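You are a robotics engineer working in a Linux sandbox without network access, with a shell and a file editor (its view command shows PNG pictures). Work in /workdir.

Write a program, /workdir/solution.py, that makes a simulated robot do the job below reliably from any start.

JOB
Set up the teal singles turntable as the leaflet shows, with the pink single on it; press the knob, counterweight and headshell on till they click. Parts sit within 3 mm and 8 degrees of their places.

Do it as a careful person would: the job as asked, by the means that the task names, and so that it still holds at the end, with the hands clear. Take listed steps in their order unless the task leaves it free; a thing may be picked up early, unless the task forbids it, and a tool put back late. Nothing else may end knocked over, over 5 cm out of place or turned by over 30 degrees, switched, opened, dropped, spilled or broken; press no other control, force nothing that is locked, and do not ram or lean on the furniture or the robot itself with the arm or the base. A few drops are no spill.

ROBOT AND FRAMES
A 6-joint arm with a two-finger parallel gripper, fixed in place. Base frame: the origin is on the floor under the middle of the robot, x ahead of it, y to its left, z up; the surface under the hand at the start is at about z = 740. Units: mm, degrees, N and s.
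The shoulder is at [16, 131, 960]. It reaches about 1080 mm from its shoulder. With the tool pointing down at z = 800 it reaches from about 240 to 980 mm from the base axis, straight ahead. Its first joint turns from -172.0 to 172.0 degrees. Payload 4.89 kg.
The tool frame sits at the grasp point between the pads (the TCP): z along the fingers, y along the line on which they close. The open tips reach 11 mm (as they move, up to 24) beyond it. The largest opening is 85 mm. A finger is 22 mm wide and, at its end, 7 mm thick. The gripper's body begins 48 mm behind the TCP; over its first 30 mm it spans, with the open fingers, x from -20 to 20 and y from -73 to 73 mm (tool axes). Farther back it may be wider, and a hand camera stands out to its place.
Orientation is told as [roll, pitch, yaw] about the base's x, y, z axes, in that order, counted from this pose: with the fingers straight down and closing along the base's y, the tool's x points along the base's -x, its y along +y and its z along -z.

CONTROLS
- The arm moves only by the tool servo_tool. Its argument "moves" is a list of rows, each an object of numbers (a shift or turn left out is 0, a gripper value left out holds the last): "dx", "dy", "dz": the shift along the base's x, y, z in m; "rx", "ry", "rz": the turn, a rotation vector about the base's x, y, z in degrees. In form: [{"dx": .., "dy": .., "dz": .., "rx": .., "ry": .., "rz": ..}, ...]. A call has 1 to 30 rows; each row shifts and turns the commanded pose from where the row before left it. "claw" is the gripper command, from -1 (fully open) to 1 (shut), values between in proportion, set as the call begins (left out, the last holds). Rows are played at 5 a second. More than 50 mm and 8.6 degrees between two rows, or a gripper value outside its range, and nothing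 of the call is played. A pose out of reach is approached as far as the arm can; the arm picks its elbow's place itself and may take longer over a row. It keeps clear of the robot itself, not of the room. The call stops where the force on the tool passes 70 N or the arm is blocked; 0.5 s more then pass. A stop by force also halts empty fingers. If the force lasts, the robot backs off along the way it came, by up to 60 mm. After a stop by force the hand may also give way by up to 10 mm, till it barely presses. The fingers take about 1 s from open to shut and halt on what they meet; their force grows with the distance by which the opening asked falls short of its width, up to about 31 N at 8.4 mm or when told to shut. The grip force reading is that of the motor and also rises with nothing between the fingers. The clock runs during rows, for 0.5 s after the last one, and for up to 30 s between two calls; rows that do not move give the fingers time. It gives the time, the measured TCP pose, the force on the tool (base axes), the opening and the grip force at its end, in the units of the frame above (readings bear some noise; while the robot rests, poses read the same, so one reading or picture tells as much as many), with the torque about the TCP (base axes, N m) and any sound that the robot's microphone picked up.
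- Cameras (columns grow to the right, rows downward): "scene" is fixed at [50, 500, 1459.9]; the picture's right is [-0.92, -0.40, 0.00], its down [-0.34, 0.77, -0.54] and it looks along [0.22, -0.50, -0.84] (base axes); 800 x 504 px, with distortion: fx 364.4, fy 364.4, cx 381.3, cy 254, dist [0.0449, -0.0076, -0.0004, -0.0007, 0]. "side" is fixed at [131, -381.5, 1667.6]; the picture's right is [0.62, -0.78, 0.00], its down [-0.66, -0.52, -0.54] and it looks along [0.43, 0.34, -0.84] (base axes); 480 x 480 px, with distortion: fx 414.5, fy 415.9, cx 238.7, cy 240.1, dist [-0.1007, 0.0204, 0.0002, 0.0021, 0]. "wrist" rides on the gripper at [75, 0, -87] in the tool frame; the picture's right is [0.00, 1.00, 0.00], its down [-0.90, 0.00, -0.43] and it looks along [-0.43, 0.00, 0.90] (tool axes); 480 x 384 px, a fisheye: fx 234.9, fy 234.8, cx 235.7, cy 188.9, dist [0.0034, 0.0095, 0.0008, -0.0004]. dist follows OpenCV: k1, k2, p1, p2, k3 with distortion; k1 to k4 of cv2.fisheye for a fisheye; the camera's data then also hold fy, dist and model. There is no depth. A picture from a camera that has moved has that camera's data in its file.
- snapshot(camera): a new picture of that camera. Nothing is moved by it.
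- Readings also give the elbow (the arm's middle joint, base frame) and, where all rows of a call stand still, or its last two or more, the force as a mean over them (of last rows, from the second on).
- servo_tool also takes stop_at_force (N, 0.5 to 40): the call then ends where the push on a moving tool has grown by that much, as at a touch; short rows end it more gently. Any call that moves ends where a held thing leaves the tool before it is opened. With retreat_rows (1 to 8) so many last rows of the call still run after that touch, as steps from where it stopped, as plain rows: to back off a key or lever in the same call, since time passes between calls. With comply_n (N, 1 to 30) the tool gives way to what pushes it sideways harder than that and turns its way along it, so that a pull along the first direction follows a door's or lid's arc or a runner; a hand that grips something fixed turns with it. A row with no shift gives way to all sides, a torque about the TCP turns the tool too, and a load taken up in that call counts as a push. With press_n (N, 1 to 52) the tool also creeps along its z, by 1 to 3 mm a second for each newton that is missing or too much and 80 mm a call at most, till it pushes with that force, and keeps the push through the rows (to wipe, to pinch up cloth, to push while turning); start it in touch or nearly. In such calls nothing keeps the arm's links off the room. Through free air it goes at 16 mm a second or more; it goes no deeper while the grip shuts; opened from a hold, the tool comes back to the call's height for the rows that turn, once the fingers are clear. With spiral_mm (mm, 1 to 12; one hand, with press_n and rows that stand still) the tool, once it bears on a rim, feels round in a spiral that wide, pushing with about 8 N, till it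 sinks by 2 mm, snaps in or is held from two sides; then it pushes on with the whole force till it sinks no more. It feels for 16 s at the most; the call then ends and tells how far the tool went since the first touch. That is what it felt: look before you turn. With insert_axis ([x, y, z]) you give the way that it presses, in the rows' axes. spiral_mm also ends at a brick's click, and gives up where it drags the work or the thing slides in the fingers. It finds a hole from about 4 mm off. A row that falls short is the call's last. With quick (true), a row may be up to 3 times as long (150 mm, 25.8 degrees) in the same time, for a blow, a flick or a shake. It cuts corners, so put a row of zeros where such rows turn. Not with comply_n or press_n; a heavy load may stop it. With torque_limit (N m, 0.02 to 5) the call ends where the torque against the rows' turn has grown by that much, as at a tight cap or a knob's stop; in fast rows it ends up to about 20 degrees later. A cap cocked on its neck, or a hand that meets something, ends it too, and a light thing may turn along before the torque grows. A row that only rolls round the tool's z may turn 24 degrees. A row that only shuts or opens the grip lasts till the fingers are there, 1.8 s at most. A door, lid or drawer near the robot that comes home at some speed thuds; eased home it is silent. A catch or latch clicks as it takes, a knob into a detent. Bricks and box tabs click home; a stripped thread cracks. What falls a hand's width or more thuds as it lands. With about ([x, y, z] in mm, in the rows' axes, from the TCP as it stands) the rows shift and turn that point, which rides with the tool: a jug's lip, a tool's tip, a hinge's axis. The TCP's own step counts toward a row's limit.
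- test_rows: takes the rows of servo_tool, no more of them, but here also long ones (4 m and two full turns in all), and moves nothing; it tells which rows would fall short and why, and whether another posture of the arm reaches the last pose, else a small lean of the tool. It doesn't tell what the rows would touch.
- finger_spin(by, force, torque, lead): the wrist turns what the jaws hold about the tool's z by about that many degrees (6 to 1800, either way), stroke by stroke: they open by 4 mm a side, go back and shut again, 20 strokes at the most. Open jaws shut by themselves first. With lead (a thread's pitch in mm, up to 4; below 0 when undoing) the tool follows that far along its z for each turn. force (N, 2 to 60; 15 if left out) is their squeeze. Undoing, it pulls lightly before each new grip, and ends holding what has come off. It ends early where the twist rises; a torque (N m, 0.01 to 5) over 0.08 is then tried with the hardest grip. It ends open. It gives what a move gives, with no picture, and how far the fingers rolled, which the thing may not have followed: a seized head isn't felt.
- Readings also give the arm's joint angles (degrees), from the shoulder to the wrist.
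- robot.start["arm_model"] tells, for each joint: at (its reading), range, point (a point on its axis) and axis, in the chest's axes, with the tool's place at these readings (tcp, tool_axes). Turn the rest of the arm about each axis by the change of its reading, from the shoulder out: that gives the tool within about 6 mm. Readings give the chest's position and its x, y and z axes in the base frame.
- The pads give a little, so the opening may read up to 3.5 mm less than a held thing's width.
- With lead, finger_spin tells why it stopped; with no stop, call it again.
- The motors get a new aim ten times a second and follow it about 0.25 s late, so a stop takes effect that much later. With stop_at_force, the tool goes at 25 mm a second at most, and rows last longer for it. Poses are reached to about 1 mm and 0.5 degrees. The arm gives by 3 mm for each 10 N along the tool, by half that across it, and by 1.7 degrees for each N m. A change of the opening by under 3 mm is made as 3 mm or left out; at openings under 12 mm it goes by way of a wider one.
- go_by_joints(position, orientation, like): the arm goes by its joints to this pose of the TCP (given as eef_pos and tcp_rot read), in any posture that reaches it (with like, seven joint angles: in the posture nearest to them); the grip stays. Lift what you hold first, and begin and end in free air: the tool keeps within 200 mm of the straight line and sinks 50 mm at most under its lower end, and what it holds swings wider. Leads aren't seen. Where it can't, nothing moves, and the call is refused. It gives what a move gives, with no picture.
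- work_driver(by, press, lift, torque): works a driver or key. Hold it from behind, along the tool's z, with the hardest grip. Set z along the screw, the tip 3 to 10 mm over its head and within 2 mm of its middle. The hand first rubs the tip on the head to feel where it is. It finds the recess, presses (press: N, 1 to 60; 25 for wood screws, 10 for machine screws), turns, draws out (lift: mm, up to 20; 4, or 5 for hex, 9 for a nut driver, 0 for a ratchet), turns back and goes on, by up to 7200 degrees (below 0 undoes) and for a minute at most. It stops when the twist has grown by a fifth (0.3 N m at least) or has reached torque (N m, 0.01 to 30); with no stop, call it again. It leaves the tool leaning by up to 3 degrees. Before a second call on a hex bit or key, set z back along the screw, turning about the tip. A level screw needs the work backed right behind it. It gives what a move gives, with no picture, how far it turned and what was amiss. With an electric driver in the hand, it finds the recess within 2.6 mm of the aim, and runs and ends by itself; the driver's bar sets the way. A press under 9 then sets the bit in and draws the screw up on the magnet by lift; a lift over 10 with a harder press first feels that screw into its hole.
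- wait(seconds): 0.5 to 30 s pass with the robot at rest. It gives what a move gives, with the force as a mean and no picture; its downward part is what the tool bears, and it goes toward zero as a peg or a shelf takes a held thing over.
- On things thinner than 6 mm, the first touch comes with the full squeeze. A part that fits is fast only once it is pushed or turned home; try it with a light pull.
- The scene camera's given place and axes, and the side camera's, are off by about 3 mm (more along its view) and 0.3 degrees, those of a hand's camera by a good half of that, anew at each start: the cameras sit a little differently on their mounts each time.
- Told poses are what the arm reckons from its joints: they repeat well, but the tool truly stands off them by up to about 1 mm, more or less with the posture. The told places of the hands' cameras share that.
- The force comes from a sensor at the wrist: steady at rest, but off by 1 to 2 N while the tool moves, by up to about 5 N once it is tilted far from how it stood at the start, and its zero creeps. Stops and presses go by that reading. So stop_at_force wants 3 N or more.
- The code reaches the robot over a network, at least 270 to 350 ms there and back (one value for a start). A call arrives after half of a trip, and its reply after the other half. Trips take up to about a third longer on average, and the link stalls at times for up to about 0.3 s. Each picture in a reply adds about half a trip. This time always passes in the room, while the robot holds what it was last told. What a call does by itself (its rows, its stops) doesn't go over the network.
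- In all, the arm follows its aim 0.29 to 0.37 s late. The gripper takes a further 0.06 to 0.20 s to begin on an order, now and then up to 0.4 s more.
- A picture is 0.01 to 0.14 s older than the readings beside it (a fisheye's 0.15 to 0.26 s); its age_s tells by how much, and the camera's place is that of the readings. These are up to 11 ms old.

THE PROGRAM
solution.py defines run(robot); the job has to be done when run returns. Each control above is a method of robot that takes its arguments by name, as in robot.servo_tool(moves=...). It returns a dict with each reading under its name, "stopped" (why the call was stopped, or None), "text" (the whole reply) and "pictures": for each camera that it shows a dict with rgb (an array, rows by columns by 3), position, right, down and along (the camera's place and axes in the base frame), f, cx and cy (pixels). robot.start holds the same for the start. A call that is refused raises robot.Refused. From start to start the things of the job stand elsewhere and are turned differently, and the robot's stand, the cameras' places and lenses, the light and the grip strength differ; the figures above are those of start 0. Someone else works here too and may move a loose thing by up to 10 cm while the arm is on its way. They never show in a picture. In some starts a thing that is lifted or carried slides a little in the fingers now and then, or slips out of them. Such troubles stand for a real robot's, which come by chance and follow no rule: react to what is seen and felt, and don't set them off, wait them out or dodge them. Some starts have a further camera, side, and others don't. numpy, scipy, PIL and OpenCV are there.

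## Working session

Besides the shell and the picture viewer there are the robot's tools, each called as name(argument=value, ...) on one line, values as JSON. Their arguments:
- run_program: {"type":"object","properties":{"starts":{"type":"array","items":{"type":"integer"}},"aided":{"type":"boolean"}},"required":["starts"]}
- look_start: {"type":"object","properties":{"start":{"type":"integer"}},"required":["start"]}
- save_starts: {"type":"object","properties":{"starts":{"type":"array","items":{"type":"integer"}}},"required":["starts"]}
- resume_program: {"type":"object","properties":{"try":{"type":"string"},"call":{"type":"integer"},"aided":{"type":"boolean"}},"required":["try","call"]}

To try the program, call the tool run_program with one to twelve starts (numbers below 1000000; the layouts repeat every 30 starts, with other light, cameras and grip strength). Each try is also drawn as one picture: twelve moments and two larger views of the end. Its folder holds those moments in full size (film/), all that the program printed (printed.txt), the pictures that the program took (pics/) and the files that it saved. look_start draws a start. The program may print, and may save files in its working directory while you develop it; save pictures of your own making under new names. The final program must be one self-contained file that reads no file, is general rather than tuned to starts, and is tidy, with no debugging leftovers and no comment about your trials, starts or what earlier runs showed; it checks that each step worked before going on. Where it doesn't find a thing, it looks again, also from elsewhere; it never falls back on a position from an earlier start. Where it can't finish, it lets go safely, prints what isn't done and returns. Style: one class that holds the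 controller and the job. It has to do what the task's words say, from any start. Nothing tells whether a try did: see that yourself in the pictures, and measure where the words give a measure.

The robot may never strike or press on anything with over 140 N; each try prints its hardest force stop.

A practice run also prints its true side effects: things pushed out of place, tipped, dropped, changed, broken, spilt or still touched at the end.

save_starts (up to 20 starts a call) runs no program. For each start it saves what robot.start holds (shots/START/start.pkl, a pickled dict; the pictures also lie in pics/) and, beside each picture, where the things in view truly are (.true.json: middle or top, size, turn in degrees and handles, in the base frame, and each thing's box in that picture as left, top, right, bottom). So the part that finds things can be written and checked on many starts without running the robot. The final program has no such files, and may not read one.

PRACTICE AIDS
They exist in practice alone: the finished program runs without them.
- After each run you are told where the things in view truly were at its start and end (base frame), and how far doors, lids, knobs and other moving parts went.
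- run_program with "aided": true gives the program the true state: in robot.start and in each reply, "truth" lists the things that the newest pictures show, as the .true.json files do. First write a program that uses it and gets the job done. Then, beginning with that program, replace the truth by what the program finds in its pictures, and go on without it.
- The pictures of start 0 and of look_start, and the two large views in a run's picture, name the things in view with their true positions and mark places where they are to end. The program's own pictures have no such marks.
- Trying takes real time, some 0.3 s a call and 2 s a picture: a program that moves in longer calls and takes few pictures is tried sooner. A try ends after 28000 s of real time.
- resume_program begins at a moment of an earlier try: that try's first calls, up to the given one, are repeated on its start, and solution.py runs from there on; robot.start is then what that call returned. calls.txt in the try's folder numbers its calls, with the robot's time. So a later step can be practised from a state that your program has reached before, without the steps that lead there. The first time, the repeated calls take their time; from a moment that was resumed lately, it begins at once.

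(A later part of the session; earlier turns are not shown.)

```bash
cd /workdir && cat src/e_job.py | head -520
```

```text
# ---------------------------------------------------------------- the job

HEIGHTS = [748, 758, 770, 783, 797, 815]
STILL = {'dx': 0.0}
OPEN = 85
ASIDE = [(0, 0, 0), (0, 0, 0), (0, 0, 1.4), (0, 0, -1.4), (1.3, 0, 0.5), (-1.3, 0, 0.5)]


def stiffness_in(R, shifts, turns):
    """The stiffness of a prior whose spreads, in mm and degrees, are given along the axes of R."""
    K = np.zeros((6, 6))
    K[:3, :3], K[3:, 3:] = (R @ np.diag(4 / np.square(spread)) @ R.T for spread in (shifts, turns))
    return K


def convincing(found):
    """Whether several views show a thing and all agree on it."""
    return (found.edges > 0.24 and found.edges + max(found.tones, 0) / 2 > 0.33
            and sum(m.share > 0.25 for m in found.marks) > 1 and all(m.edges > 0.17 for m in found.marks if m.share > 0.5))


class Turntable:
    """The arm's controller and the assembly. A step that goes wrong raises RuntimeError and is tried anew."""

    def __init__(self, robot):
        self.robot, self.state = robot, robot.start
        self.where, self.fitted = {}, []
        self.mount, self.white = np.eye(4), None
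        self.held, self.pinch, self.snapped = None, None, False
        self.pictures, self.truth = [], {}  #D

    def log(self, *words):  #D
        print(f"{self.state['t']:.0f}", *words, file=open('log.txt', 'a'))  #D
    #D
    def tell(self, name, found):  #D
        t = self.truth.get(name)  #D
        c = apply(found.T, MODELS[name].middle if name != 'tonearm' else (0, -42, 20.5))  #D
        self.log(f"  {name} p{len(self.pictures)} at {c.round(1)} tilt {angle_between(found.T[:3, 2], Z):.0f} s{found.score:.1f} t{found.tones:.2f} e{found.edges:.2f}",  #D
                 ' '.join(f'{m.share:.1f}/{m.edges:.2f}' for m in found.marks), f"err {(c - t['centre']).round(1)} tt{t['tilt']}" if t else '')  #D
    #D
    def spill(self, legs):  #D
        return legs  #D
    #D
    # ------------------------------------------------------------ moving

    @property
    def tool(self):
        R = Rotation.from_euler('xyz', self.state['tcp_rot'], degrees=True).as_matrix()
        return pose(R @ DOWN[:3, :3], self.state['eef_pos'])

    @property
    def wrist(self):
        return 1 if self.state['joint angles'][5] > 0 else -1

    def call(self, control, **arguments):
        """Runs one of the robot's controls, keeps its readings, and notices a click or a part that is lost."""
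        try:
            self.state = {**self.state, **getattr(self.robot, control)(**arguments)}
        except self.robot.Refused as refusal:
            raise RuntimeError(f'{control} was refused: {refusal}') from refusal
        for words in self.state['text'].splitlines():  #D
            if 'heard' in words or self.state['stopped'] and 'changed by as much' not in words and 'stopped' in words: self.log('   ', words[:150], self.state['finger_gap'])  #D
        for t in self.state.get('truth', []):  #D
            self.truth[next((n for n in ('base', *SEATS)[::-1] if n in t['name'].replace('singles turntable', 'base').replace('tonearm counter', '')), t['name'])] = t  #D
        self.snapped |= 'heard: snap' in self.state['text']
        if self.held and (self.state['finger_gap'] < 1 or 'left the tool' in str(self.state['stopped'])):
            name = self.forget_hold()
            self.log('lost at', self.where[name][:3, 3].round())  #D
            self.where[name] = settled(MODELS[name], self.where[name], pack(self.placed(name)))
            raise RuntimeError(f'the {name} slipped out of the fingers')

    def placed(self, *left_out):
        """The solids in the room, as (pose, solid) pairs."""
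        things = [(T, s) for name, T in self.where.items() if name not in left_out for s in MODELS[name].bulk]
        return things + self.surroundings()

    def surroundings(self):
        return [(self.where['board'], s) for s in (LEAFLET, CLUTTER) if 'board' in self.where] + [(np.eye(4), TABLE)]

    def servo(self, legs, step=47.0, **options):
        """Plays legs of tool poses with a pause after each; returns why the arm stopped, if it did."""
        rows, at = [], self.tool
        for leg in legs:
            for goal in leg:
                length, angle = apart(at, goal)
                count = int(max(length / step, angle / 8.4)) + 1
                row = np.r_[(goal - at)[:3, 3] / 1000, rotation_vector(goal[:3, :3] @ at[:3, :3].T)] / count
                rows += [dict(zip(('dx', 'dy', 'dz', 'rx', 'ry', 'rz'), row.tolist()))] * count
                at = goal
            rows.append(STILL)
        for first in range(0, len(rows), 30):
            self.call('servo_tool', moves=rows[first:first + 30], **options)
            if self.state['stopped']:
                break
        return self.state['stopped']

    def move(self, *legs, **options):
        stopped = self.servo(legs, **options)
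        if stopped:
            raise RuntimeError(f'the arm {stopped}')

    def feel(self, goal, force=6):
        """Creeps towards a pose; returns whether a touch ended that."""
        return bool(self.servo([[goal]], step=1.3, stop_at_force=force))

    def press(self, way, force, **options):
        self.call('servo_tool', moves=[STILL] * 3, press_n=force, insert_axis=way.tolist(), **options)

    def settle(self, goal):
        for _ in range(3):
            if max(apart(self.tool, goal)) > 0.4:
                self.move([goal])

    def rise(self, by):
        self.move([raised(self.tool, self.tool[2, 3] + by, self.wrist)], step=15)

    def travel(self, goal):
        """Goes to a pose through free air; a part in the hand is carried low and slowly."""
        points = hand(round(self.state['finger_gap'])).points
        if self.held:
            points = np.vstack([points, apply(self.held.T, MODELS[self.held.name].hull)])
        legs = route(pack(self.placed()), self.tool, goal, points, self.wrist, low=bool(self.held))
        if legs is None:
            raise RuntimeError('there is no free way')
        if self.held: legs = self.spill(legs)  #D
        self.move(*legs, step=12 if self.held else 47)
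        if max(apart(self.tool, goal)) > 6:
            raise RuntimeError('the arm fell short')

    def bend_wrist(self, goal, wrist):
        """Where the wrist has to bend the other way for a goal, changes the posture high above it."""
        if wrist != self.wrist:
            if self.servo([[raised(self.tool, 1000, self.wrist)]], step=12 if self.held else 47) and self.tool[2, 3] < 940:
                raise RuntimeError('the arm could not rise')
            goal = raised(goal, 1030, wrist)
            rpy = Rotation.from_matrix(goal[:3, :3] @ DOWN[:3, :3]).as_euler('xyz', degrees=True)
            self.call('go_by_joints', position=goal[:3, 3].tolist(), orientation=rpy.tolist(),
                      like=np.insert(arm_joints(goal, wrist), 2, 0).tolist())
            if self.state['stopped'] or wrist != self.wrist:
                raise RuntimeError('the arm could not change its posture')

    def fingers(self, opening):
        self.call('servo_tool', moves=[STILL], claw=float(np.clip(1 - 2 * opening / OPEN, -1, 1)))

    # ------------------------------------------------------------ looking

    def picture(self):
        self.call('snapshot', camera='wrist')
        self.pictures.append(dict(tool=self.tool, gap=self.state['finger_gap'], where=dict(self.where), mount=self.mount, white=self.white, fitted=list(self.fitted), held=self.held and (self.held.name, self.held.T), hold=self.held and dict(vars(self.held)), truth=dict(self.truth)))  #D
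        return self.state['pictures']['wrist']

    def look(self):
        return make_view(self.picture(), self.mount, self.white, self.tool, self.state['finger_gap'])

    def look_from(self, poses):
        views = []
        for T in sorted(poses, key=lambda T: T[1, 3] * np.sign(np.mean(poses, 0)[1, 3] - self.tool[1, 3])):
            self.bend_wrist(T, 1)
            self.travel(T)
            views.append(self.look())
        return views

    def look_around(self, name, target, yaws, near):
        world, others = pack(self.placed()), pack(self.placed(name))
        poses = [viewpoint(world, others, target, heading(target) + yaw, near) for yaw in yaws]
        return self.look_from([T for T in poses if T is not None])

    def look_over(self, nearer=0):
        """Pictures of the whole board and the table before it."""
        x, y = self.where['board'][:2, 3]
        camera = apply(tool_at((0, 0, 0), 0, 5), HAND_CAMERA[:3, 3])
        return self.look_from([tool_at((max(x - 220 - nearer, 400), y + along, 1060) - camera, 0, 5)
                               for along in (-480, -240, 0, 240, 480)])

    def scenes(self, name, views):
        return [scene_for(name, view, self.where) for view in views]

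    def note(self, name, T):
        """Takes down a thing's new pose. What is fitted on it goes along, and the counterweight keeps its ends."""
        if name == 'weight':
            before = self.where[name][:3, 2] if name in self.where else -self.where['board'][:3, 1]
            T = T @ turn(X, 180) if T[:3, 2] @ before < 0 else T
        for part in self.fitted:
            if SEATS[part].host == name:
                self.note(part, T @ inverse(self.where[name]) @ self.where[part])
        self.where[name] = T

    def search(self, name, views):
        """The likeliest poses of a thing anywhere in the views of the whole board."""
        scenes, shape = self.scenes(name, views), MODELS[name]
        places = spots(shape, scenes, self.where['board'][:2, 3] - (20, 0), (350, 630),
                       [DECK_Z] if name == 'base' else HEIGHTS, pack(self.surroundings()), 4 if shape.radius < 50 else 1)
        finds = seek(name, scenes, places)
        self.tell(name, finds[0])  #D
        return [found.T for found in finds]

    def find_board(self):
        for x, y in ((610, 0), (560, 150), (560, -150)):
            self.travel(tool_at((x, y, 1150), 0, 15))
            picture = self.picture()
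            self.white = table_colour(picture['rgb'])
            view = make_view(picture, self.mount, self.white, self.tool, self.state['finger_gap'])
            found = find_board(view)
            self.tell('board', found)  #D
            if found.edges > 0.22 and found.tones > -0.2:
                self.where['board'] = found.T
                self.white = self.white * felt_cast(view, found.T)
                return
        raise RuntimeError('the board is not in sight')

    def calibrate(self, things, views):
        """Corrects the camera's mount on level things, each given as name, model, height and views."""
        starts = [shift(0, 0, z - self.where[name][2, 3]) @ self.where[name] for name, _, z, _ in things]
        starts = [about(T[:3, 3], swing(T[:3, 2], Z)) @ T for T in starts]
        self.mount, poses = calibrate([(MODELS[shape], T, self.scenes(name, seen))
                                       for (name, shape, _, seen), T in zip(things, starts)], self.mount)
        self.where.update((thing[0], T) for thing, T in zip(things, poses))
        for view in views:
            view.T = view.told @ self.mount
        self.log('mount', self.mount[:3, 3].round(2), rotation_vector(self.mount[:3, :3]).round(2))  #D

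    def fit_level(self, name, views):
        T = self.where[name]
        self.note(name, fit(MODELS[name], T, self.scenes(name, views), WIDE, (T, LEVEL)))

    def look_at_base(self):
        return self.look_around('base', apply(self.where['base'], (30, 10, 5)), (-90, -30, 30, 90), 190)

    def survey(self):
        """Finds the board, the base and all parts, and learns how the camera sits on the hand."""
        self.where, self.mount = {}, np.eye(4)
        self.find_board()
        wide = self.look_over()
        for name in ('base', 'single', 'platter'):
            self.note(name, self.search(name, wide)[0])
        large = [('single', 'single', 795.0), ('platter', 'platter', BOARD_Z)]
        large = [thing for thing in large if abs(self.where[thing[0]][2, 3] - thing[2]) < 7]
        self.calibrate([(*thing, wide) for thing in [('board', 'board', BOARD_Z), ('base', 'base', DECK_Z)] + large], wide)
        for name in ('adapter', 'hub', 'tonearm', 'wheel', 'headshell', 'knob', 'weight'):
            self.note(name, self.search(name, wide)[0])
        close = self.look_at_base()
        self.fit_level('base', close)
        self.calibrate([('base', 'deck', DECK_Z, close)] + [(*thing, wide + close) for thing in large], wide + close)
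        self.fit_level('board', wide)
        self.confirm_base(close)

    def survey_again(self):
        """Brings the poses of the base and of the loose parts up to date."""
        wide = self.look_over()
        for name in ['base'] + [part for part in SEATS if part not in self.fitted]:
            scenes, shape, T = self.scenes(name, wide), MODELS[name], self.where[name]
            if judged(shape, fit(shape, T, scenes, prior=(T, stiffness_in(np.eye(3), (1, 1, 1), (1, 1, 1)))), scenes).edges < 0.22:
                self.note(name, self.search(name, wide)[0])
        close = self.look_at_base()
        self.fit_level('base', close)
        self.confirm_base(close)

    def recognise(self, name, views):
        """The best pose of a part in close views, with a leaning towards the pose that is expected."""
        if self.sits(name):
            self.confirm_base(views)
        scenes, shape, T = self.scenes(name, views), MODELS[name], self.where[name]
        expected = judged(shape, fit(shape, T, scenes, WIDE[2:]), scenes)
        if convincing(expected) and self.sits(name, expected.T):
            return expected
        places = spots(shape, scenes, apply(T, shape.heart)[:2], (120, 120), HEIGHTS + [830], pack(self.surroundings()),
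                       3 if shape.radius < 50 else 1)
        best = seek(name, scenes, places)[0]
        return expected if expected.score > best.score - 0.03 else best

    def guesses(self, name):
        """Where a part may be: its last known pose, then what new looks over the whole table suggest."""
        yield self.where[name]
        for nearer in (0, 80):
            yield from self.search(name, self.look_over(nearer))[:3]

    def locate(self, name):
        """Finds a part's exact pose; where it isn't seen, looks again from other sides and over the whole table."""
        shape = MODELS[name]
        for guess in self.guesses(name):
            self.note(name, guess)
            for aside in (0, 25, -25):
                target = apply(self.where[name], shape.middle)
                views = self.look_around(name, target, np.array([-65, 0, 65]) + aside, 135 + shape.size / 4)
                if len(views) < 2:
                    continue
                found = self.recognise(name, views)
                self.tell(name, found)  #D
                if found.edges < 0.17:
                    break
                self.note(name, found.T)
                if convincing(found) and np.linalg.norm(apply(found.T, shape.middle) - target) < 35:
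                    return
        raise RuntimeError(f'the {name} was not found')

    def refit(self, name, views, shifts=(1.5, 1.5, 0.2), turns=(0.1, 0.1, 1)):
        """A thing's pose refined within about these spreads, with its support."""
        scenes, T = self.scenes(name, views), self.where[name]
        found = judged(MODELS[name], fit(MODELS[name], T, scenes, NARROW, (T, stiffness_in(np.eye(3), shifts, turns))), scenes)
        self.log(f'  refit {name} p{len(self.pictures)} by {(found.T - T)[:3, 3].round(1)} {rotation_vector(found.T[:3, :3] @ T[:3, :3].T).round(1)} t{found.tones:.2f} e{found.edges:.2f} sh{found.marks[0].share:.2f}')  #D
        return found

    def confirm(self, name):
        """Checks that a part is still where it was seen; returns the small shift by which it lies off."""
        found, middle = self.refit(name, [self.look()]), MODELS[name].middle
        if found.marks[0].share > 0.3 and found.edges + min(found.tones, 0) / 4 < 0.17:
            raise RuntimeError(f'the {name} has moved')
        return shift(apply(found.T, middle) - apply(self.where[name], middle))

    def confirm_base(self, views):
        """Checks that the turntable is still where it was, and refines its pose."""
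        T = self.where['base']
        parts = [reframed(inverse(T) @ self.where[name], s) for name in self.fitted for s in MODELS[name].solids]
        shape = model(reframed(np.eye(4), MODELS['base'].solids[0], drawn=False), *FITTINGS, *parts)
        loose = {name: P for name, P in self.where.items() if name not in self.fitted}
        scenes = [scene_for('base', view, loose) for view in views]
        refined = fit(shape, T, scenes, NARROW, (T, stiffness_in(np.eye(3), (1, 1, 0.2), (0.1, 0.1, 0.3))))
        marks = np.concatenate([np.zeros(0)] + [edge_marks(shape, refined, scene) for scene in scenes])
        self.log(f'  confirm base p{len(self.pictures)} by {(refined - T)[:3, 3].round(1)} {rotation_vector(refined[:3, :3] @ T[:3, :3].T).round(1)} e{marks.mean():.2f} n{len(marks)}')  #D
        if len(marks) > 15 and marks.mean() < 0.25:
            raise RuntimeError('the base has moved')
        self.note('base', refined)

    def check_hold(self, view):
        """Sees how the held part sits between the fingers; returns whether it has slid."""
        name, tool = self.held.name, self.tool
        shape, scenes = MODELS[name], [scene_for(name, view, self.where, held=True)]

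        def fitted(T, shifts, turns, reaches=NARROW):
            return judged(shape, fit(shape, T, scenes, reaches, (T, stiffness_in(tool[:3, :3], shifts, turns))), scenes)

        firm = fitted(tool @ self.held.T, (1.5, 0.4, 0.7), (0.6, 2, 0.6))
        pads = (0, 0, tip_reach(self.held.width) - 8)
        slides = [shift(x, 0, z) @ about(pads, turn(Y, lean)) for x, z, lean in product((-5, 0, 5), (-4, 0, 4, 8), (-12, 0, 12))]
        loose = max((fitted(tool @ slide @ self.held.T, (5, 0.4, 5), (0.6, 10, 0.6), (6, 4, 3, 2, 2, 1.5)) for slide in slides),
                    key=lambda found: found.score)
        for tag, found in (('hold', firm), ('loose', loose)):  #D
            H = inverse(tool) @ found.T  #D
            self.log(f'  {tag} {name} p{len(self.pictures)} by {(apply(H, shape.middle) - apply(self.held.T, shape.middle)).round(1)} {rotation_vector(H[:3, :3] @ self.held.T[:3, :3].T).round(1)} s{found.score:.2f} t{found.tones:.2f} e{found.edges:.2f} sh{found.marks[0].share:.2f}',  #D
                     f"err {((apply(found.T, shape.middle if name != 'tonearm' else (0, -42, 20.5)) - self.truth[name]['centre']) @ tool[:3, :3]).round(1)} tt{self.truth[name]['tilt']}" if name in self.truth else '')  #D
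        slid = loose.edges > firm.edges + 0.08 and loose.score > firm.score + 0.15
        self.held.T = inverse(tool) @ (loose if slid or self.held.misses == 1 else firm).T
        return slid

    # ------------------------------------------------------------ handling

    def seat_pose(self, name):
        return self.where[SEATS[name].host] @ SEATS[name].T

    def goals(self, name):
        """The poses in which a held part may be let go. The single, held by its hole, is let go above the adapter."""
        return shift(0, 0, 18 if name == 'single' else 0) @ self.seat_pose(name) @ alike(name)

    def way_out(self, name):
        """The step that takes a part from its seat to free air."""
        return -self.where[SEATS[name].host][:3, :3] @ SEATS[name].way * (SEATS[name].length + 18)

    def sits(self, name, T=None, within=(2.3, 5)):
        """Whether a part, where it is or else at T, is on its seat."""
        T = self.where[name] if T is None else T
        return all(np.less(differ(MODELS[name], T, nearest_alike(name, self.seat_pose(name), T)), within))

    def rests(self, name, T):
        return rests(name, T, self.where['board'], self.placed(name))

    def withdraw(self, opening):
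        """Opens the fingers and draws them back."""
        self.fingers(opening)
        self.move([self.tool @ shift(0, 0, -30)], step=15)
        self.rise(25)
        self.fingers(OPEN)

    def take_hold(self, name, T, width, release):
        """Shuts the fingers on a part that lies at T in the tool's frame, and checks that they have it."""
        self.fingers(width - 5 if width == SINGLE_WIDTH else 0)
        self.log(f"  gap {self.state['finger_gap']} for {width} force {self.state['wrist_force']}")  #D
        if not max(width - 4.5, 1) < self.state['finger_gap'] < width + 3:
            raise RuntimeError(f'the {name} is not between the fingers')
        del self.where[name]
        self.held = SimpleNamespace(name=name, T=T, width=width, release=release, misses=0)

    def forget_hold(self):
        held, self.held = self.held, None
        self.where[held.name] = self.tool @ held.T
        return held.name

    def let_go(self):
        opening = self.held.release
        self.forget_hold()
        self.withdraw(opening)

    def pick(self, name):
        """Takes a part with a grip that suits its seat, or else with one that can lay it down another way."""
        T, placed, out = self.where[name], self.placed(name), self.way_out(name)
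        plan = plan_grip(name, T, placed, self.goals(name), out)
        for goals in self.rests(name, T) if plan is None else ():
            plan = plan or plan_grip(name, T, placed, goals, 25 * Z)
        if plan is None:
            raise RuntimeError(f'no grip suits the {name}')
        self.log(f'plan {name} {plan.cost:.1f} w{plan.width} tilt', round(angle_between((plan.start @ plan.grip)[:3, 2], -Z)))  #D
        engaged = self.sits(name, within=(SEATS[name].length, 15))
        tool = plan.start @ plan.grip
        self.travel(tool @ shift(0, 0, -45))
        try:
            self.fingers(plan.opening)
            tool = self.confirm(name) @ tool
            self.move([tool @ shift(0, 0, -24)])
            self.move([tool], step=3, stop_at_force=8)
            self.settle(tool)
            if name == 'single' and self.feel(tool @ shift(0, 0, 6), 3):
                self.move([self.tool @ shift(0, 0, -1)])
            deeper = (inverse(tool) @ self.tool)[2, 3] if name == 'single' else 0
            self.take_hold(name, shift(0, 0, -deeper) @ inverse(plan.grip), plan.width, plan.release)
        except RuntimeError:
            self.withdraw(plan.opening)
            raise
        if engaged:
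            self.move([shift(out) @ self.tool], step=3, stop_at_force=12)
        world, points = pack(self.placed()), apply(self.tool @ self.held.T, MODELS[name].hull)
        self.rise(next((by for by in (18, 25, 32) if distance(world, points + by * Z).min() > 12), 40))

    def put_down(self):
        """Lays the held part down at a free spot; where its grip suits no way of lying, as it is."""
        name, shape, T = self.held.name, MODELS[self.held.name], self.tool @ self.held.T
        ways = self.rests(name, T)
        goal = next((goal for goal in (plan_place(self.held, self.placed(), goals, 25 * Z) for goals in ways) if goal is not None), None)
        if goal is None:
            goal = shift(apply(ways[0][0], shape.middle) - apply(T, shape.middle) + 70 * Z) @ T
        self.log('put down', name, goal[:3, 3].round())  #D
        tool = goal @ inverse(self.held.T)
        self.travel(shift(30 * Z) @ tool)
        self.feel(shift((TABLE_Z - 3 - apply(goal, shape.hull)[:, 2].min()) * Z) @ tool, 4)
        self.let_go()

    def present(self):
        """Brings the held part before its seat and checks both by eye; returns the pose that the part is to take."""
        name = self.held.name
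        for _ in range(3):
            goal = plan_place(self.held, self.placed(), self.goals(name), self.way_out(name))
            if goal is None:
                return None
            self.travel(shift(self.way_out(name)) @ goal @ inverse(self.held.T))
            view = self.look()
            slid = self.check_hold(view)
            self.where[name] = self.tool @ self.held.T
            try:
                self.confirm_base([view])
                if SEATS[name].host != 'base':
                    self.note(SEATS[name].host, self.refit(SEATS[name].host, [view]).T)
            finally:
                del self.where[name]
            if not slid:
                break
        return nearest_alike(name, self.goals(name)[0], goal)

    def insert(self, goal):
        """Pushes the held part onto its seat; returns whether it can be let go there, and else backs it off."""
        name, place, out = self.held.name, SEATS[self.held.name], self.way_out(self.held.name)
        home, way = goal @ inverse(self.held.T), -unit(out)
        if place.host != 'base':
            home = shift(self.where[place.host][:3, :3] @ ASIDE[self.held.misses]) @ home

        def entered():
            self.log(f"  short {(home - self.tool)[:3, 3] @ way:.1f} off {(self.tool - home)[:3, 3].round(1)}", self.state['wrist_force'])  #D
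            return place.length - (home - self.tool)[:3, 3] @ way

        self.settle(shift(-(place.length + 4) * way) @ home)
        self.snapped = False
        self.feel(shift(1.5 * way) @ home)
        if place.host == 'base':
            if entered() < 3 and not self.snapped:
                self.press(way, 8, spiral_mm=4)
                self.log('  spiral')  #D
            for force in (8, 12, 16, 20) if place.clicks else ():
                if not self.snapped and 3 < entered() < place.length + 3:
                    self.press(way, force)
        elif entered() > 1 and not self.snapped:
            self.feel(shift(min(3, 7 + entered() - place.length) * way) @ home, 7)
        if self.snapped or place.host == 'base' and entered() > 3:
            return True
        if name == 'weight' and entered() > place.length - 8:
            self.held.T = self.held.T @ turn(X, 180)
            self.log('  flip the weight')  #D
        else:
            self.held.misses += 1
            self.log('  missed')  #D
        self.move([shift(out) @ home], step=3, stop_at_force=8)
        return False

    def deliver(self):
        """Fits the held part; where that doesn't work with this grip, lays it down to be taken anew."""
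        name = self.held.name
        for _ in range(2 if SEATS[name].host == 'base' else len(ASIDE)):
            goal = self.present()
            if goal is None:
                break
            if self.insert(goal):
                if SEATS[name].clicks and self.snapped:
                    self.fitted.append(name)
                self.let_go()
                self.where[name] = nearest_alike(name, self.seat_pose(name), goal)
                return
        self.put_down()

    def press_knob(self):
        """Presses the knob down on its shaft with the shut finger tips."""
        top = apply(self.seat_pose('knob'), (0, 0, 16 + tip_reach(0)))
        world = pack(self.placed('knob'))
        tool = min((tool_at(top, yaw) for yaw in range(-150, 180, 30)), key=lambda T: stand_cost(world, T, 0, 0, [25 * Z]))
        self.travel(shift(25 * Z) @ tool)
        self.fingers(0)
        self.snapped = False
        self.feel(tool)
        for force in (12, 18, 24, 30):
            if not self.snapped:
                self.press(-Z, force)
        if self.snapped:
            self.fitted.append('knob')
```

```bash
cd /workdir && sed -n 520,700p src/e_job.py
```

```text
            self.fitted.append('knob')
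        self.rise(35)
        self.fingers(OPEN)

    def pinch_single(self, stance):
        """Takes the single off its stand by the edge."""
        middle = apply(self.where['single'], MODELS['single'].middle)
        tool, lifted = (level_tool(middle + up * Z, stance.yaw, pitch, stance.roll) for up, pitch in ((0, stance.pitch), (30, 0)))
        before = drawn_back(tool)
        self.fingers(PINCH_OPENING)
        self.bend_wrist(before, stance.wrist)
        self.travel(raised(before, before[2, 3] + 50, stance.wrist))
        self.confirm('single')
        try:
            self.move([before], step=15)
            self.settle(before)
            self.move([tool], step=3, stop_at_force=6)
            self.settle(tool)
            self.take_hold('single', inverse(lifted) @ shift(middle + 30 * Z - MODELS['single'].middle), 2, PINCH_OPENING)
        except RuntimeError:
            self.fingers(PINCH_OPENING)
            self.move([before], step=10)
            raise
        self.move([lifted], step=4)
        self.look()  #D

    def lay_single(self):
        """Lowers the pinched single's hole over the adapter's cone and lets it slide down."""
        stance = self.pinch.place
        tool = level_tool(apply(self.where['base'], OVER_CONE), stance.yaw, stance.pitch, stance.roll)
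        above = shift((20 + 2.7 * stance.pitch) * Z) @ tool
        self.bend_wrist(above, stance.wrist)
        self.travel(above)
        self.look()  #D
        self.settle(above)
        self.servo([[tool]], step=2, stop_at_force=8)
        self.log(f"  gap {self.state['finger_gap']} force {self.state['wrist_force']} off {(self.tool - tool)[:3, 3].round(1)}")  #D
        self.forget_hold()
        self.where['single'] = self.seat_pose('single')
        self.fingers(PINCH_OPENING)
        self.move([drawn_back(self.tool)], step=10)
        self.rise(70)
        self.fingers(OPEN)

    def nudge_single(self):
        """Pushes the single's low edge towards the spindle till its hole drops over the adapter."""
        T, seat = self.where['single'], self.seat_pose('single')
        off = (T - seat)[:3, 3] * (1, 1, 0)
        out = unit(off + 40 * T[:3, 2] * (1, 1, 0))
        reach = np.linalg.norm(off) + 10
        world = pack(self.placed('single'))
        tools = [tool_at(seat[:3, 3] + (87 + half) * out + (tip_reach(0) - 8) * Z, heading(out) + yaw)
                 for yaw, half in ((0, 11), (90, 7.5), (180, 11), (270, 7.5))]
        costs = [stand_cost(world, tool, 0, 0, [reach * out, reach * out + 45 * Z]) for tool in tools]
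        if min(costs) == np.inf:
            raise RuntimeError('there is no room beside the single')
        tool = tools[np.argmin(costs)]
        self.log('nudge', reach - 10, out.round(2))  #D
        self.fingers(0)
        self.travel(shift(reach * out + 45 * Z) @ tool)
        self.move([shift(reach * out) @ tool], step=3, stop_at_force=5)
        self.feel(tool, 4)
        self.move([shift(6 * out) @ self.tool])
        self.rise(60)
        self.fingers(OPEN)
        self.where['single'] = seat

    def handle_single(self):
        """The single is nudged where it hangs on the adapter, pinched on its stand, and else taken by hole and edge."""
        T, centre = self.where['single'], apply(self.where['base'], OVER_CONE)
        if np.linalg.norm(T[:3, 3] - centre) < 30:
            return self.nudge_single()
        level = angle_between(T[:3, 2], Z) < 4
        self.pinch = plan_pinch(T, self.placed('single'), centre) if level else None
        if self.pinch:
            self.log('plan single', [(s.yaw, s.pitch, s.wrist, s.roll) for s in (self.pinch.pick, self.pinch.place)])  #D
            self.pinch_single(self.pinch.pick)
            return self.lay_single()
        self.log('annulus')  #D
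        self.pick('single')
        goal = self.present()
        if goal is None:
            return self.put_down()
        self.settle(shift(8 * Z) @ goal @ inverse(self.held.T))
        self.feel(goal @ inverse(self.held.T), 4)
        self.let_go()
        self.where['single'] = self.seat_pose('single')

    # ------------------------------------------------------------ the steps

    def inspect(self, name):
        """Looks at a part that has clicked home, and at what the push may have shifted."""
        shown = name if SEATS[name].host == 'base' else SEATS[name].host
        views = self.look_around(shown, apply(self.where[shown], MODELS[shown].middle), (-65, 0, 65), 175)
        self.confirm_base(views)
        self.note(shown, self.refit(shown, views, (1, 1, 1), (1, 1, 1)).T)
        self.refit(name, views, (1, 1, 1), (1, 1, 1))  #D
        if not self.sits(shown):
            raise RuntimeError(f'the {shown} is out of its place')

    def install(self, name):
        """Works on a part until it is seen in its place and, if it is one that clicks, was heard to."""
        for _ in range(5):
            if name in self.fitted:
                return self.inspect(name)
            self.locate(name)
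            self.log(f'== {name}', (inverse(self.seat_pose(name)) @ self.where[name])[:3, 3].round(1), self.sits(name))  #D
            if self.sits(name) and not SEATS[name].clicks:
                return self.fitted.append(name)
            if self.sits(name) and name == 'knob':
                self.press_knob()
            elif name == 'single':
                self.handle_single()
            else:
                self.pick(name)
                self.deliver()
        raise RuntimeError(f'the {name} does not go into its place')

    def free_hand(self):
        """Lays down what the hand holds, and lifts it clear and open."""
        self.call('wait', seconds=1.5)
        self.rise(50 if self.tool[2, 3] < 950 else 0)
        if self.held and self.held.name == 'single' and self.pinch:
            self.lay_single()
        elif self.held:
            self.put_down()
        self.fingers(OPEN)

    def persist(self, step, *arguments):
        """Tries a step until it works; after a setback the hand is freed and everything is looked at anew."""
        for attempt in range(6):
            try:
                if attempt:
                    self.free_hand()
                    if step != self.survey:
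                        self.survey_again()
                return step(*arguments)
            except RuntimeError as error:
                trouble = str(error)
                self.log('!!', trouble[:150])  #D
        raise RuntimeError(trouble)

    def run(self):
        try:
            self.persist(self.survey)
            for name in SEATS:
                self.persist(self.install, name)
            self.persist(self.inspect, 'weight')
        except RuntimeError as trouble:
            print(f'Not done: {", ".join(name for name in SEATS if name not in self.fitted)} ({trouble}).')
        finally:  #D
            import pickle  #D
            pickle.dump(self.pictures, open('log.pkl', 'wb'))  #D
        self.free_hand()


def run(robot):
    Turntable(robot).run()
```

```bash
cd /workdir && cat src/d_plan.py
```

```text
# ---------------------------------------------------------------- where the parts go

def seat(host, place, way, length, clicks=False):
    """A part's place on its host, the way it goes on there and over what length."""
    return SimpleNamespace(host=host, T=place, way=way, length=length, clicks=clicks)


SEATS = {
    'wheel': seat('base', shift(*WHEEL_PIN, -0.3), -Z, 9),
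    'hub': seat('base', shift(*SPINDLE, 1), -Z, 24),
    'platter': seat('base', shift(*SPINDLE, 3.6), -Z, 30),
    'knob': seat('base', shift(*KNOB_SHAFT, -0.3), -Z, 10, clicks=True),
    'adapter': seat('base', shift(*SPINDLE, 19.2), -Z, 14),
    'tonearm': seat('base', shift(*POST, 11), -Z, 24),
    'headshell': seat('tonearm', shift(0, -115.6, TUBE_Z), Y, 8, clicks=True),
    'weight': seat('tonearm', shift(0, 29, TUBE_Z) @ ALONG_Y, -Y, 21, clicks=True),
    'single': seat('base', shift(*SPINDLE, 19.6), -Z, 14),
}
RESTS = {'hub': [turn(X, 48)], 'wheel': [np.eye(4)], 'platter': [np.eye(4)], 'single': [np.eye(4)], 'weight': [ALONG_Y],
         'knob': [np.eye(4), ALONG_Y], 'adapter': [np.eye(4), ALONG_Y],
         'tonearm': [turn(X, 13), turn(Y, 90), turn(Y, -90)], 'headshell': [np.eye(4), turn(Y, 90), turn(Y, -90)]}
SPINS = np.array([turn(Z, yaw) for yaw in range(0, 360, 15)])


def alike(name):
    """The turns of a part, in its own frame, that make no difference."""
    turns = SPINS if MODELS[name].symmetric else SPINS[::12] if name == 'platter' else SPINS[:1]
    if name == 'wheel':
        turns = np.vstack([turns, about(MODELS[name].heart, turn(X, 180)) @ turns])
    return turns


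def nearest_alike(name, T, other):
    """Of the poses that are as good as T, the one turned most like the other."""
    poses = T @ alike(name)
    T = poses[(poses[:, :3, :3] * other[:3, :3]).sum((1, 2)).argmax()]
    if MODELS[name].symmetric:
        T = T @ turn(Z, heading(other[:3, 0] @ T[:3, :3]))
    return T


# ---------------------------------------------------------------- planning grips and ways

def site(width, frames, contact, cost=0.0, betas=range(-180, 180, 10)):
    """A place to grip: frames whose y is the closing line, and the points between the pads, 1 mm apart."""
    return SimpleNamespace(width=width, frames=np.array(frames), contact=contact, cost=cost, betas=betas)


def stretch(length, axis):
    return (np.arange(round(length)) - (round(length) - 1) / 2)[:, None] * axis


def round_site(radius, low, high, cost=0.0, frame=np.eye(4), step=360, betas=range(-180, 180, 10)):
    frames = [frame @ turn(Z, yaw) @ shift(0, 0, (low + high) / 2) @ DOWN for yaw in range(0, 360, step)]
    return site(2 * radius, frames, stretch(high - low, Z), cost, betas)


SITES = {
    'wheel': [round_site(15, 0, 10)],
    'hub': [round_site(3.4, 9, 30), round_site(24.7, 0, 9), round_site(3.9, -23, 0, 0.5)],
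    'knob': [round_site(11, 0, 16)],
    'adapter': [round_site(18.7, 0, 8)],
    'weight': [round_site(12.8, -9, 9)],
    'tonearm': [round_site(10.5, 12, 40, step=90), round_site(10.5, 2, 23, 0.3, step=90),
                round_site(3.7, -58, -26, 2, shift(0, 0, TUBE_Z) @ ALONG_Y, 15, (-105, -90, -75, 75, 90, 105))],
    'headshell': [site(15.8, [shift(0, -21, -2) @ turn(Z, yaw) @ DOWN for yaw in (90, -90)],
                       np.vstack([stretch(24, X), stretch(12, Z)])),
                  site(42.7, [shift(0, -14.3, 1) @ turn(Z, yaw) @ DOWN for yaw in (0, 180)],
                       np.vstack([stretch(5, X), stretch(5, Z)]), 1.5)],
}
PLATTER_WIDTH, PLATTER_OPENING = 55, 78
SINGLE_WIDTH, SINGLE_OPENING = 72, 79
PINCH, PINCH_OPENING, OVER_CONE = 9.5, 18, (*SPINDLE, 30)


def crowding(world, tools, points):
    """For each tool pose a cost that grows as its points near the solids; it is infinite where they may touch."""
    margin = 1 + 0.03 * (points[:, 2].max() - points[:, 2])
    costs = [np.zeros(0)]
    for first in range(0, len(tools), 500):
        batch = tools[first:first + 500]
        slack = (distances(world, apply_each(batch, points)).reshape(-1, len(batch), len(points)) - margin).min(2)
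        costs.append(np.where(slack.min(0) < 0, np.inf, ((1 - slack / 5).clip(0) ** 2).sum(0)))
    return np.concatenate(costs)


@lru_cache(None)
def grips(name):
    """Sets of ways to hold a part: the tool's poses in the part's frame with their costs, width and openings."""
    if name == 'platter':
        betas = np.arange(-12, 13, 4)
        tools = np.array([shift(0, 0, 13) @ turn(X, beta) @ turn(Z, 90) @ DOWN @ shift(0, 0, 6 - tip_reach(PLATTER_WIDTH))
                          for beta in betas])
        return [SimpleNamespace(tools=tools, costs=np.abs(betas) / 20, width=PLATTER_WIDTH, openings=[PLATTER_OPENING])]
    if name == 'single':
        tool = shift(0, 87.5 - SINGLE_WIDTH / 2, 2.2 + tip_reach(SINGLE_WIDTH)) @ DOWN
        return [SimpleNamespace(tools=np.array([tool, tool @ turn(Z, 180)]), costs=np.zeros(2), width=SINGLE_WIDTH,
                                openings=[SINGLE_OPENING])]
    sets = []
    for s in SITES[name]:
        tip = tip_reach(s.width)
        offsets = np.array([turn(Y, beta) @ shift(aside, 0, depth - tip) for beta in s.betas for aside in (-6, -3, 0, 3, 6)
                            for depth in (*range(-3, 10), 11, 13, 16, 19)])
        x, _, z = apply_each(np.linalg.inv(offsets), s.contact).transpose(2, 0, 1)
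        touch = (np.minimum(11 - np.abs(x), tip - z) / 2).clip(0, 1).sum(1)
        costs = s.cost + 8 / touch.clip(1) + (x.mean(1) / 10) ** 2
        tools = (s.frames[:, None] @ offsets[touch > 3]).reshape(-1, 4, 4)
        costs = np.tile(costs[touch > 3], len(s.frames))
        costs += crowding(pack([(np.eye(4), part) for part in MODELS[name].bulk]), tools, hand(round(s.width + 8)).corners)
        sets.append(SimpleNamespace(tools=tools[costs < 9], costs=costs[costs < 9], width=s.width,
                                    openings=[s.width + 18, s.width + 10]))
    return sets


def nearby(placed, point, reach):
    return pack([entry for entry, d in zip(placed, distances(pack(placed), point)[:, 0]) if d < reach])


def lean_costs(tools, steep):
    """For each tool pose a cost that grows as it leans or turns its camera away from the robot."""
    tilt = np.degrees(np.arccos(-tools[:, 2, 2].clip(-1, 1)))
    facing = (unit(tools[:, :2, 0]) * unit(tools[:, :2, 3])).sum(1)
    return np.where(tilt < 68, (tilt / steep) ** 2 + 0.15 * (1 + facing), np.inf)


def rough_costs(placed, parts, held, steep):
    """For each grip of a set and each pose of the part, a quick lower bound on the cost of standing there."""
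    tools = (parts[None] @ held.tools[:, None]).reshape(-1, 4, 4)
    costs = lean_costs(tools, steep)
    fine = np.isfinite(costs)
    costs[fine] += crowding(nearby(placed, parts[0, :3, 3], 90), tools[fine], hand(round(held.width)).corners)
    return costs.reshape(len(held.tools), len(parts))


def arm_cost(world, tool, wrist=1):
    """What it costs the arm to hold a tool pose; infinite where it can't, or where its wrist would touch."""
    joints = arm_joints(tool, wrist)
    if joints is None or distance(world, arm_pose(joints)[1]).min() < 66:
        return np.inf
    room = np.minimum(joints - JOINT_RANGE[:, 0], JOINT_RANGE[:, 1] - joints)
    return ((1 - np.r_[room, abs(joints[4]) - 12] / 25).clip(0) ** 2).sum()


def stand_cost(world, tool, width, opening, steps):
    """The cost of a tool pose beyond its rough one: shut, open, and shifted by each of the steps."""
    moves = [shift(step) @ tool for step in steps]
    cost = arm_cost(world, tool) + max(arm_cost(world, T) for T in moves) / 2
    if cost < np.inf:
        cost += crowding(world, tool[None], hand(round(width)).points)[0] / 4
    if cost < np.inf:
        cost += crowding(world, np.array([tool] + moves), hand(round(opening)).points).max() / 2
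    return cost


def place_cost(world, tool, width, opening, back):
    return stand_cost(world, tool, width, opening, [back, back + 25 * Z, -15 * tool[:3, 2], -45 * tool[:3, 2]])


def cheapest(bounds, evaluate, limit):
    """The best of at most limit options, taken in the order of their lower bounds; evaluate gives (cost, result)."""
    best = (np.inf, None)
    for i in np.argsort(bounds)[:limit]:
        if bounds[i] >= best[0] - 0.05:
            break
        best = min(best, evaluate(i), key=lambda option: option[0])
    return best


def plan_grip(name, T, placed, goals, back):
    """The best grip for taking a part from T to one of the goal poses, which it enters from back; None if none does."""
    world, body, starts = pack(placed), MODELS[name].body, T @ alike(name)

    def picking(held, grip, k, rough):
        tool = starts[k] @ grip
        steps = [-d * tool[:3, 2] for d in (12, 25, 45)] + [40 * Z]
        options = [(rough + 0.4 * i + stand_cost(world, tool, held.width, opening, steps), (starts[k], opening))
                   for i, opening in enumerate(held.openings)]
        return min(options, key=lambda option: option[0])

    def placing(held, grip, k, rough):
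        return rough + place_cost(world, goals[k] @ grip, held.width, held.openings[-1], back), goals[k]

    def best_of(held):
        at_start, at_goal = rough_costs(placed, starts, held, 45), rough_costs(placed, goals, held, 35)

        def both(i):
            grip = held.tools[i]
            ways = grip @ np.array([shift(0, 0, -d) for d in (0, 8, 20)])
            if name in SITES and np.isinf(crowding(body, ways, hand(round(held.width + 7)).points)).any():
                return np.inf, None
            goal_cost, goal = cheapest(at_goal[i], lambda k: placing(held, grip, k, at_goal[i, k]), 8)
            if goal is None:
                return np.inf, None
            pick_cost, pick = cheapest(at_start[i], lambda k: picking(held, grip, k, at_start[i, k]), 8)
            cost = held.costs[i] + pick_cost + goal_cost
            return cost, pick and SimpleNamespace(cost=cost, grip=grip, width=held.width, start=pick[0], opening=pick[1],
                                                  release=held.openings[-1])
        bounds = held.costs + at_start.min(1) + at_goal.min(1)
        first = cheapest(bounds, both, 25)
        return first if first[1] else cheapest(bounds, both, 250)

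    return min((best_of(held) for held in grips(name)), key=lambda option: option[0])[1]


def plan_place(held, placed, goals, back):
    """Of the goal poses the best one for a part that is in the hand already; None if the grip suits none."""
    world, tools = pack(placed), goals @ inverse(held.T)
    world.half -= 1
    leans = lean_costs(tools, 35)
    return cheapest(leans, lambda k: (leans[k] + place_cost(world, tools[k], held.width, held.release, back), goals[k]), 48)[1]


def level_tool(centre, yaw, pitch, roll):
    """The tool pinching the single's edge: it points along yaw at the centre, its fingers above and below."""
    return (shift(centre) @ turn(Z, yaw) @ shift(PINCH - 87.5, 0, 0) @ turn(Y, 90 + pitch) @ turn(Z, roll)
            @ shift(0, 0, -tip_reach(2)))


def drawn_back(tool):
    return shift(-30 * unit(tool[:3, 2] * (1, 1, 0))) @ tool


def plan_pinch(T, placed, centre):
    """The best way to pinch the single at T and bring it over a centre; None if there is none."""
    world, middle = pack(placed), apply(T, MODELS['single'].middle)

    def stance(point, pitches, wrist, roll, placing):
        best = (np.inf, 0, 0)
        for pitch, yaw in ((pitch, yaw) for pitch in pitches for yaw in range(-150, 151, 10)):
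            tool = level_tool(point, yaw, pitch, roll)
            above = shift((20 + 2.7 * pitch) * Z) @ tool if placing else level_tool(point + 30 * Z, yaw, 0, roll)
            poses = [tool, drawn_back(tool), above]
            cost = (pitch / 12) ** 2
            if cost < best[0]:
                cost += max(arm_cost(world, P, wrist) for P in poses)
            if cost < best[0]:
                best = min(best, (cost + crowding(world, np.array(poses), hand(PINCH_OPENING).points).max(), yaw, pitch))
        return SimpleNamespace(cost=best[0], yaw=best[1], pitch=best[2], wrist=wrist, roll=roll)

    plans = []
    for roll in (90, -90):
        picks = [stance(middle, range(8, 27, 3), wrist, roll, False) for wrist in (1, -1)]
        places = [stance(centre, range(0, 28, 3), wrist, roll, True) for wrist in (1, -1)]
        plans += [SimpleNamespace(pick=pick, place=place, cost=pick.cost + place.cost + abs(pick.yaw - place.yaw) / 80
                                  + 3 * (pick.wrist != place.wrist)) for pick in picks for place in places]
    best = min(plans, key=lambda plan: plan.cost)
    return best if best.cost < np.inf else None


def rests(name, T, board, placed):
    """For each way in which a part can lie, its poses at a roomy spot on the board or the table before it."""
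    shape = MODELS[name]
    reach = shape.size / 2
    grid = apply(board, [(x, y, -10 * (x < -170)) for x in range(-240, 120, 15) for y in range(-390, 391, 15)
                         if abs(x + 170) > reach + 8])
    things = pack([(P, s) for P, s in placed if s is not TABLE and s.tone != 'felt'])
    room = distance(things, grid + 10 * Z).clip(None, reach + 80)
    awkward = 25 * (grid[:, 2] < BOARD_Z - 5) + 0.5 * (np.abs(np.hypot(*grid.T[:2]) - 660) - 120).clip(0)
    spot = grid[(room - awkward - 0.1 * np.linalg.norm(grid - T[:3, 3], axis=1)).argmax()]
    spins = alike(name)[::3] if shape.symmetric else alike(name)
    return [lying(shape, np.vstack([shift(spot) @ yaw @ rest @ shift(-shape.middle) @ spins for yaw in SPINS[::2]]), spot[2])
            for rest in RESTS[name]]


def viewpoint(world, others, target, yaw, near):
    """A free tool pose from which the camera sees a target past the other things, along about this yaw, or None."""
    for aside, farther, pitch in product((0, 20, -20, 40, -40), (0, 25, 60), (20, 5)):
        T = tool_at((0, 0, 0), yaw + aside, pitch)
        T = shift(target - apply(T @ HAND_CAMERA, (near + farther) * Z)) @ T
        eye = apply(T, HAND_CAMERA[:3, 3])
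        if (arm_cost(world, T) < 1 and distance(world, apply(T, hand(85).points)).min() > 15
                and not hidden(others, target + 25 * unit(eye - target), eye)[0]):
            return T
    return None


def raised(T, height, wrist):
    """The pose lifted to a height, and drawn in as far as the arm's reach needs."""
    for pull in (0, 15, 30, 60, 100) if height > T[2, 3] else ():
        above = shift((height - T[2, 3]) * Z - pull * unit(T[:3, 3] * (1, 1, 0))) @ T
        if arm_joints(above, wrist) is not None:
            return above
    return T


def lowered(world, sweep, points, most):
    """The tool poses of a sweep, each let down as far as it and its neighbours stay clear."""
    def drop(T, housings):
        for by in np.arange(0, most, 8):
            down = -(by + 8) * Z
            if distance(world, apply(T, points) + down).min() < 17 or distance(world, housings + down).min() < 68:
                return by
        return most

    drops = minimum_filter1d([drop(*stance) for stance in sweep], 3)
    return [shift(-by * Z) @ T for by, (T, _) in zip(drops, sweep)]


def route(world, start, goal, points, wrist, low):
    """Legs of poses that take the tool, with the points it carries, clear from start to goal; None if none do.

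    A low route keeps close above whatever it passes.
    """
    ends = [distance(world, apply(T, points)).min() for T in (start, goal)]
    for lift in (0, 15, 30, 50, 75, 100, 140, 200, 280) if ends[1] > 0 else ():
        height = min(start[2, 3], goal[2, 3]) + lift
        A, B = raised(start, height, wrist), raised(goal, height, wrist)
        first, last = arm_joints(A, wrist, slack=8), arm_joints(B, wrist, slack=8)
        if first is None or last is None:
            continue
        count = int(max(apart(A, B)[0] / 42, apart(A, B)[1] / 7.5, np.abs(last - first).max() / 9)) + 1
        sweep = [arm_pose(first + t * (last - first)) for t in np.linspace(0, 1, 2 * count + 1)]
        path = [blend(start, A, 0.5)] + [T for T, _ in sweep] + [blend(B, goal, 0.5)]
        needs = [min(14, ends[0] - 1 + 0.2 * sum(apart(T, start)), ends[1] - 1 + 0.2 * sum(apart(T, goal))) for T in path]
        if (all(distance(world, housings).min() > 64 for _, housings in sweep)
                and all(distance(world, apply(T, points)).min() > need for T, need in zip(path, needs))):
            if low:
                return [lowered(world, sweep, points, lift) + [goal]]
            return [[A]] * (A is not start) + [[T for T, _ in sweep[2::2]]] + [[goal]] * (B is not goal)
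    return None
```

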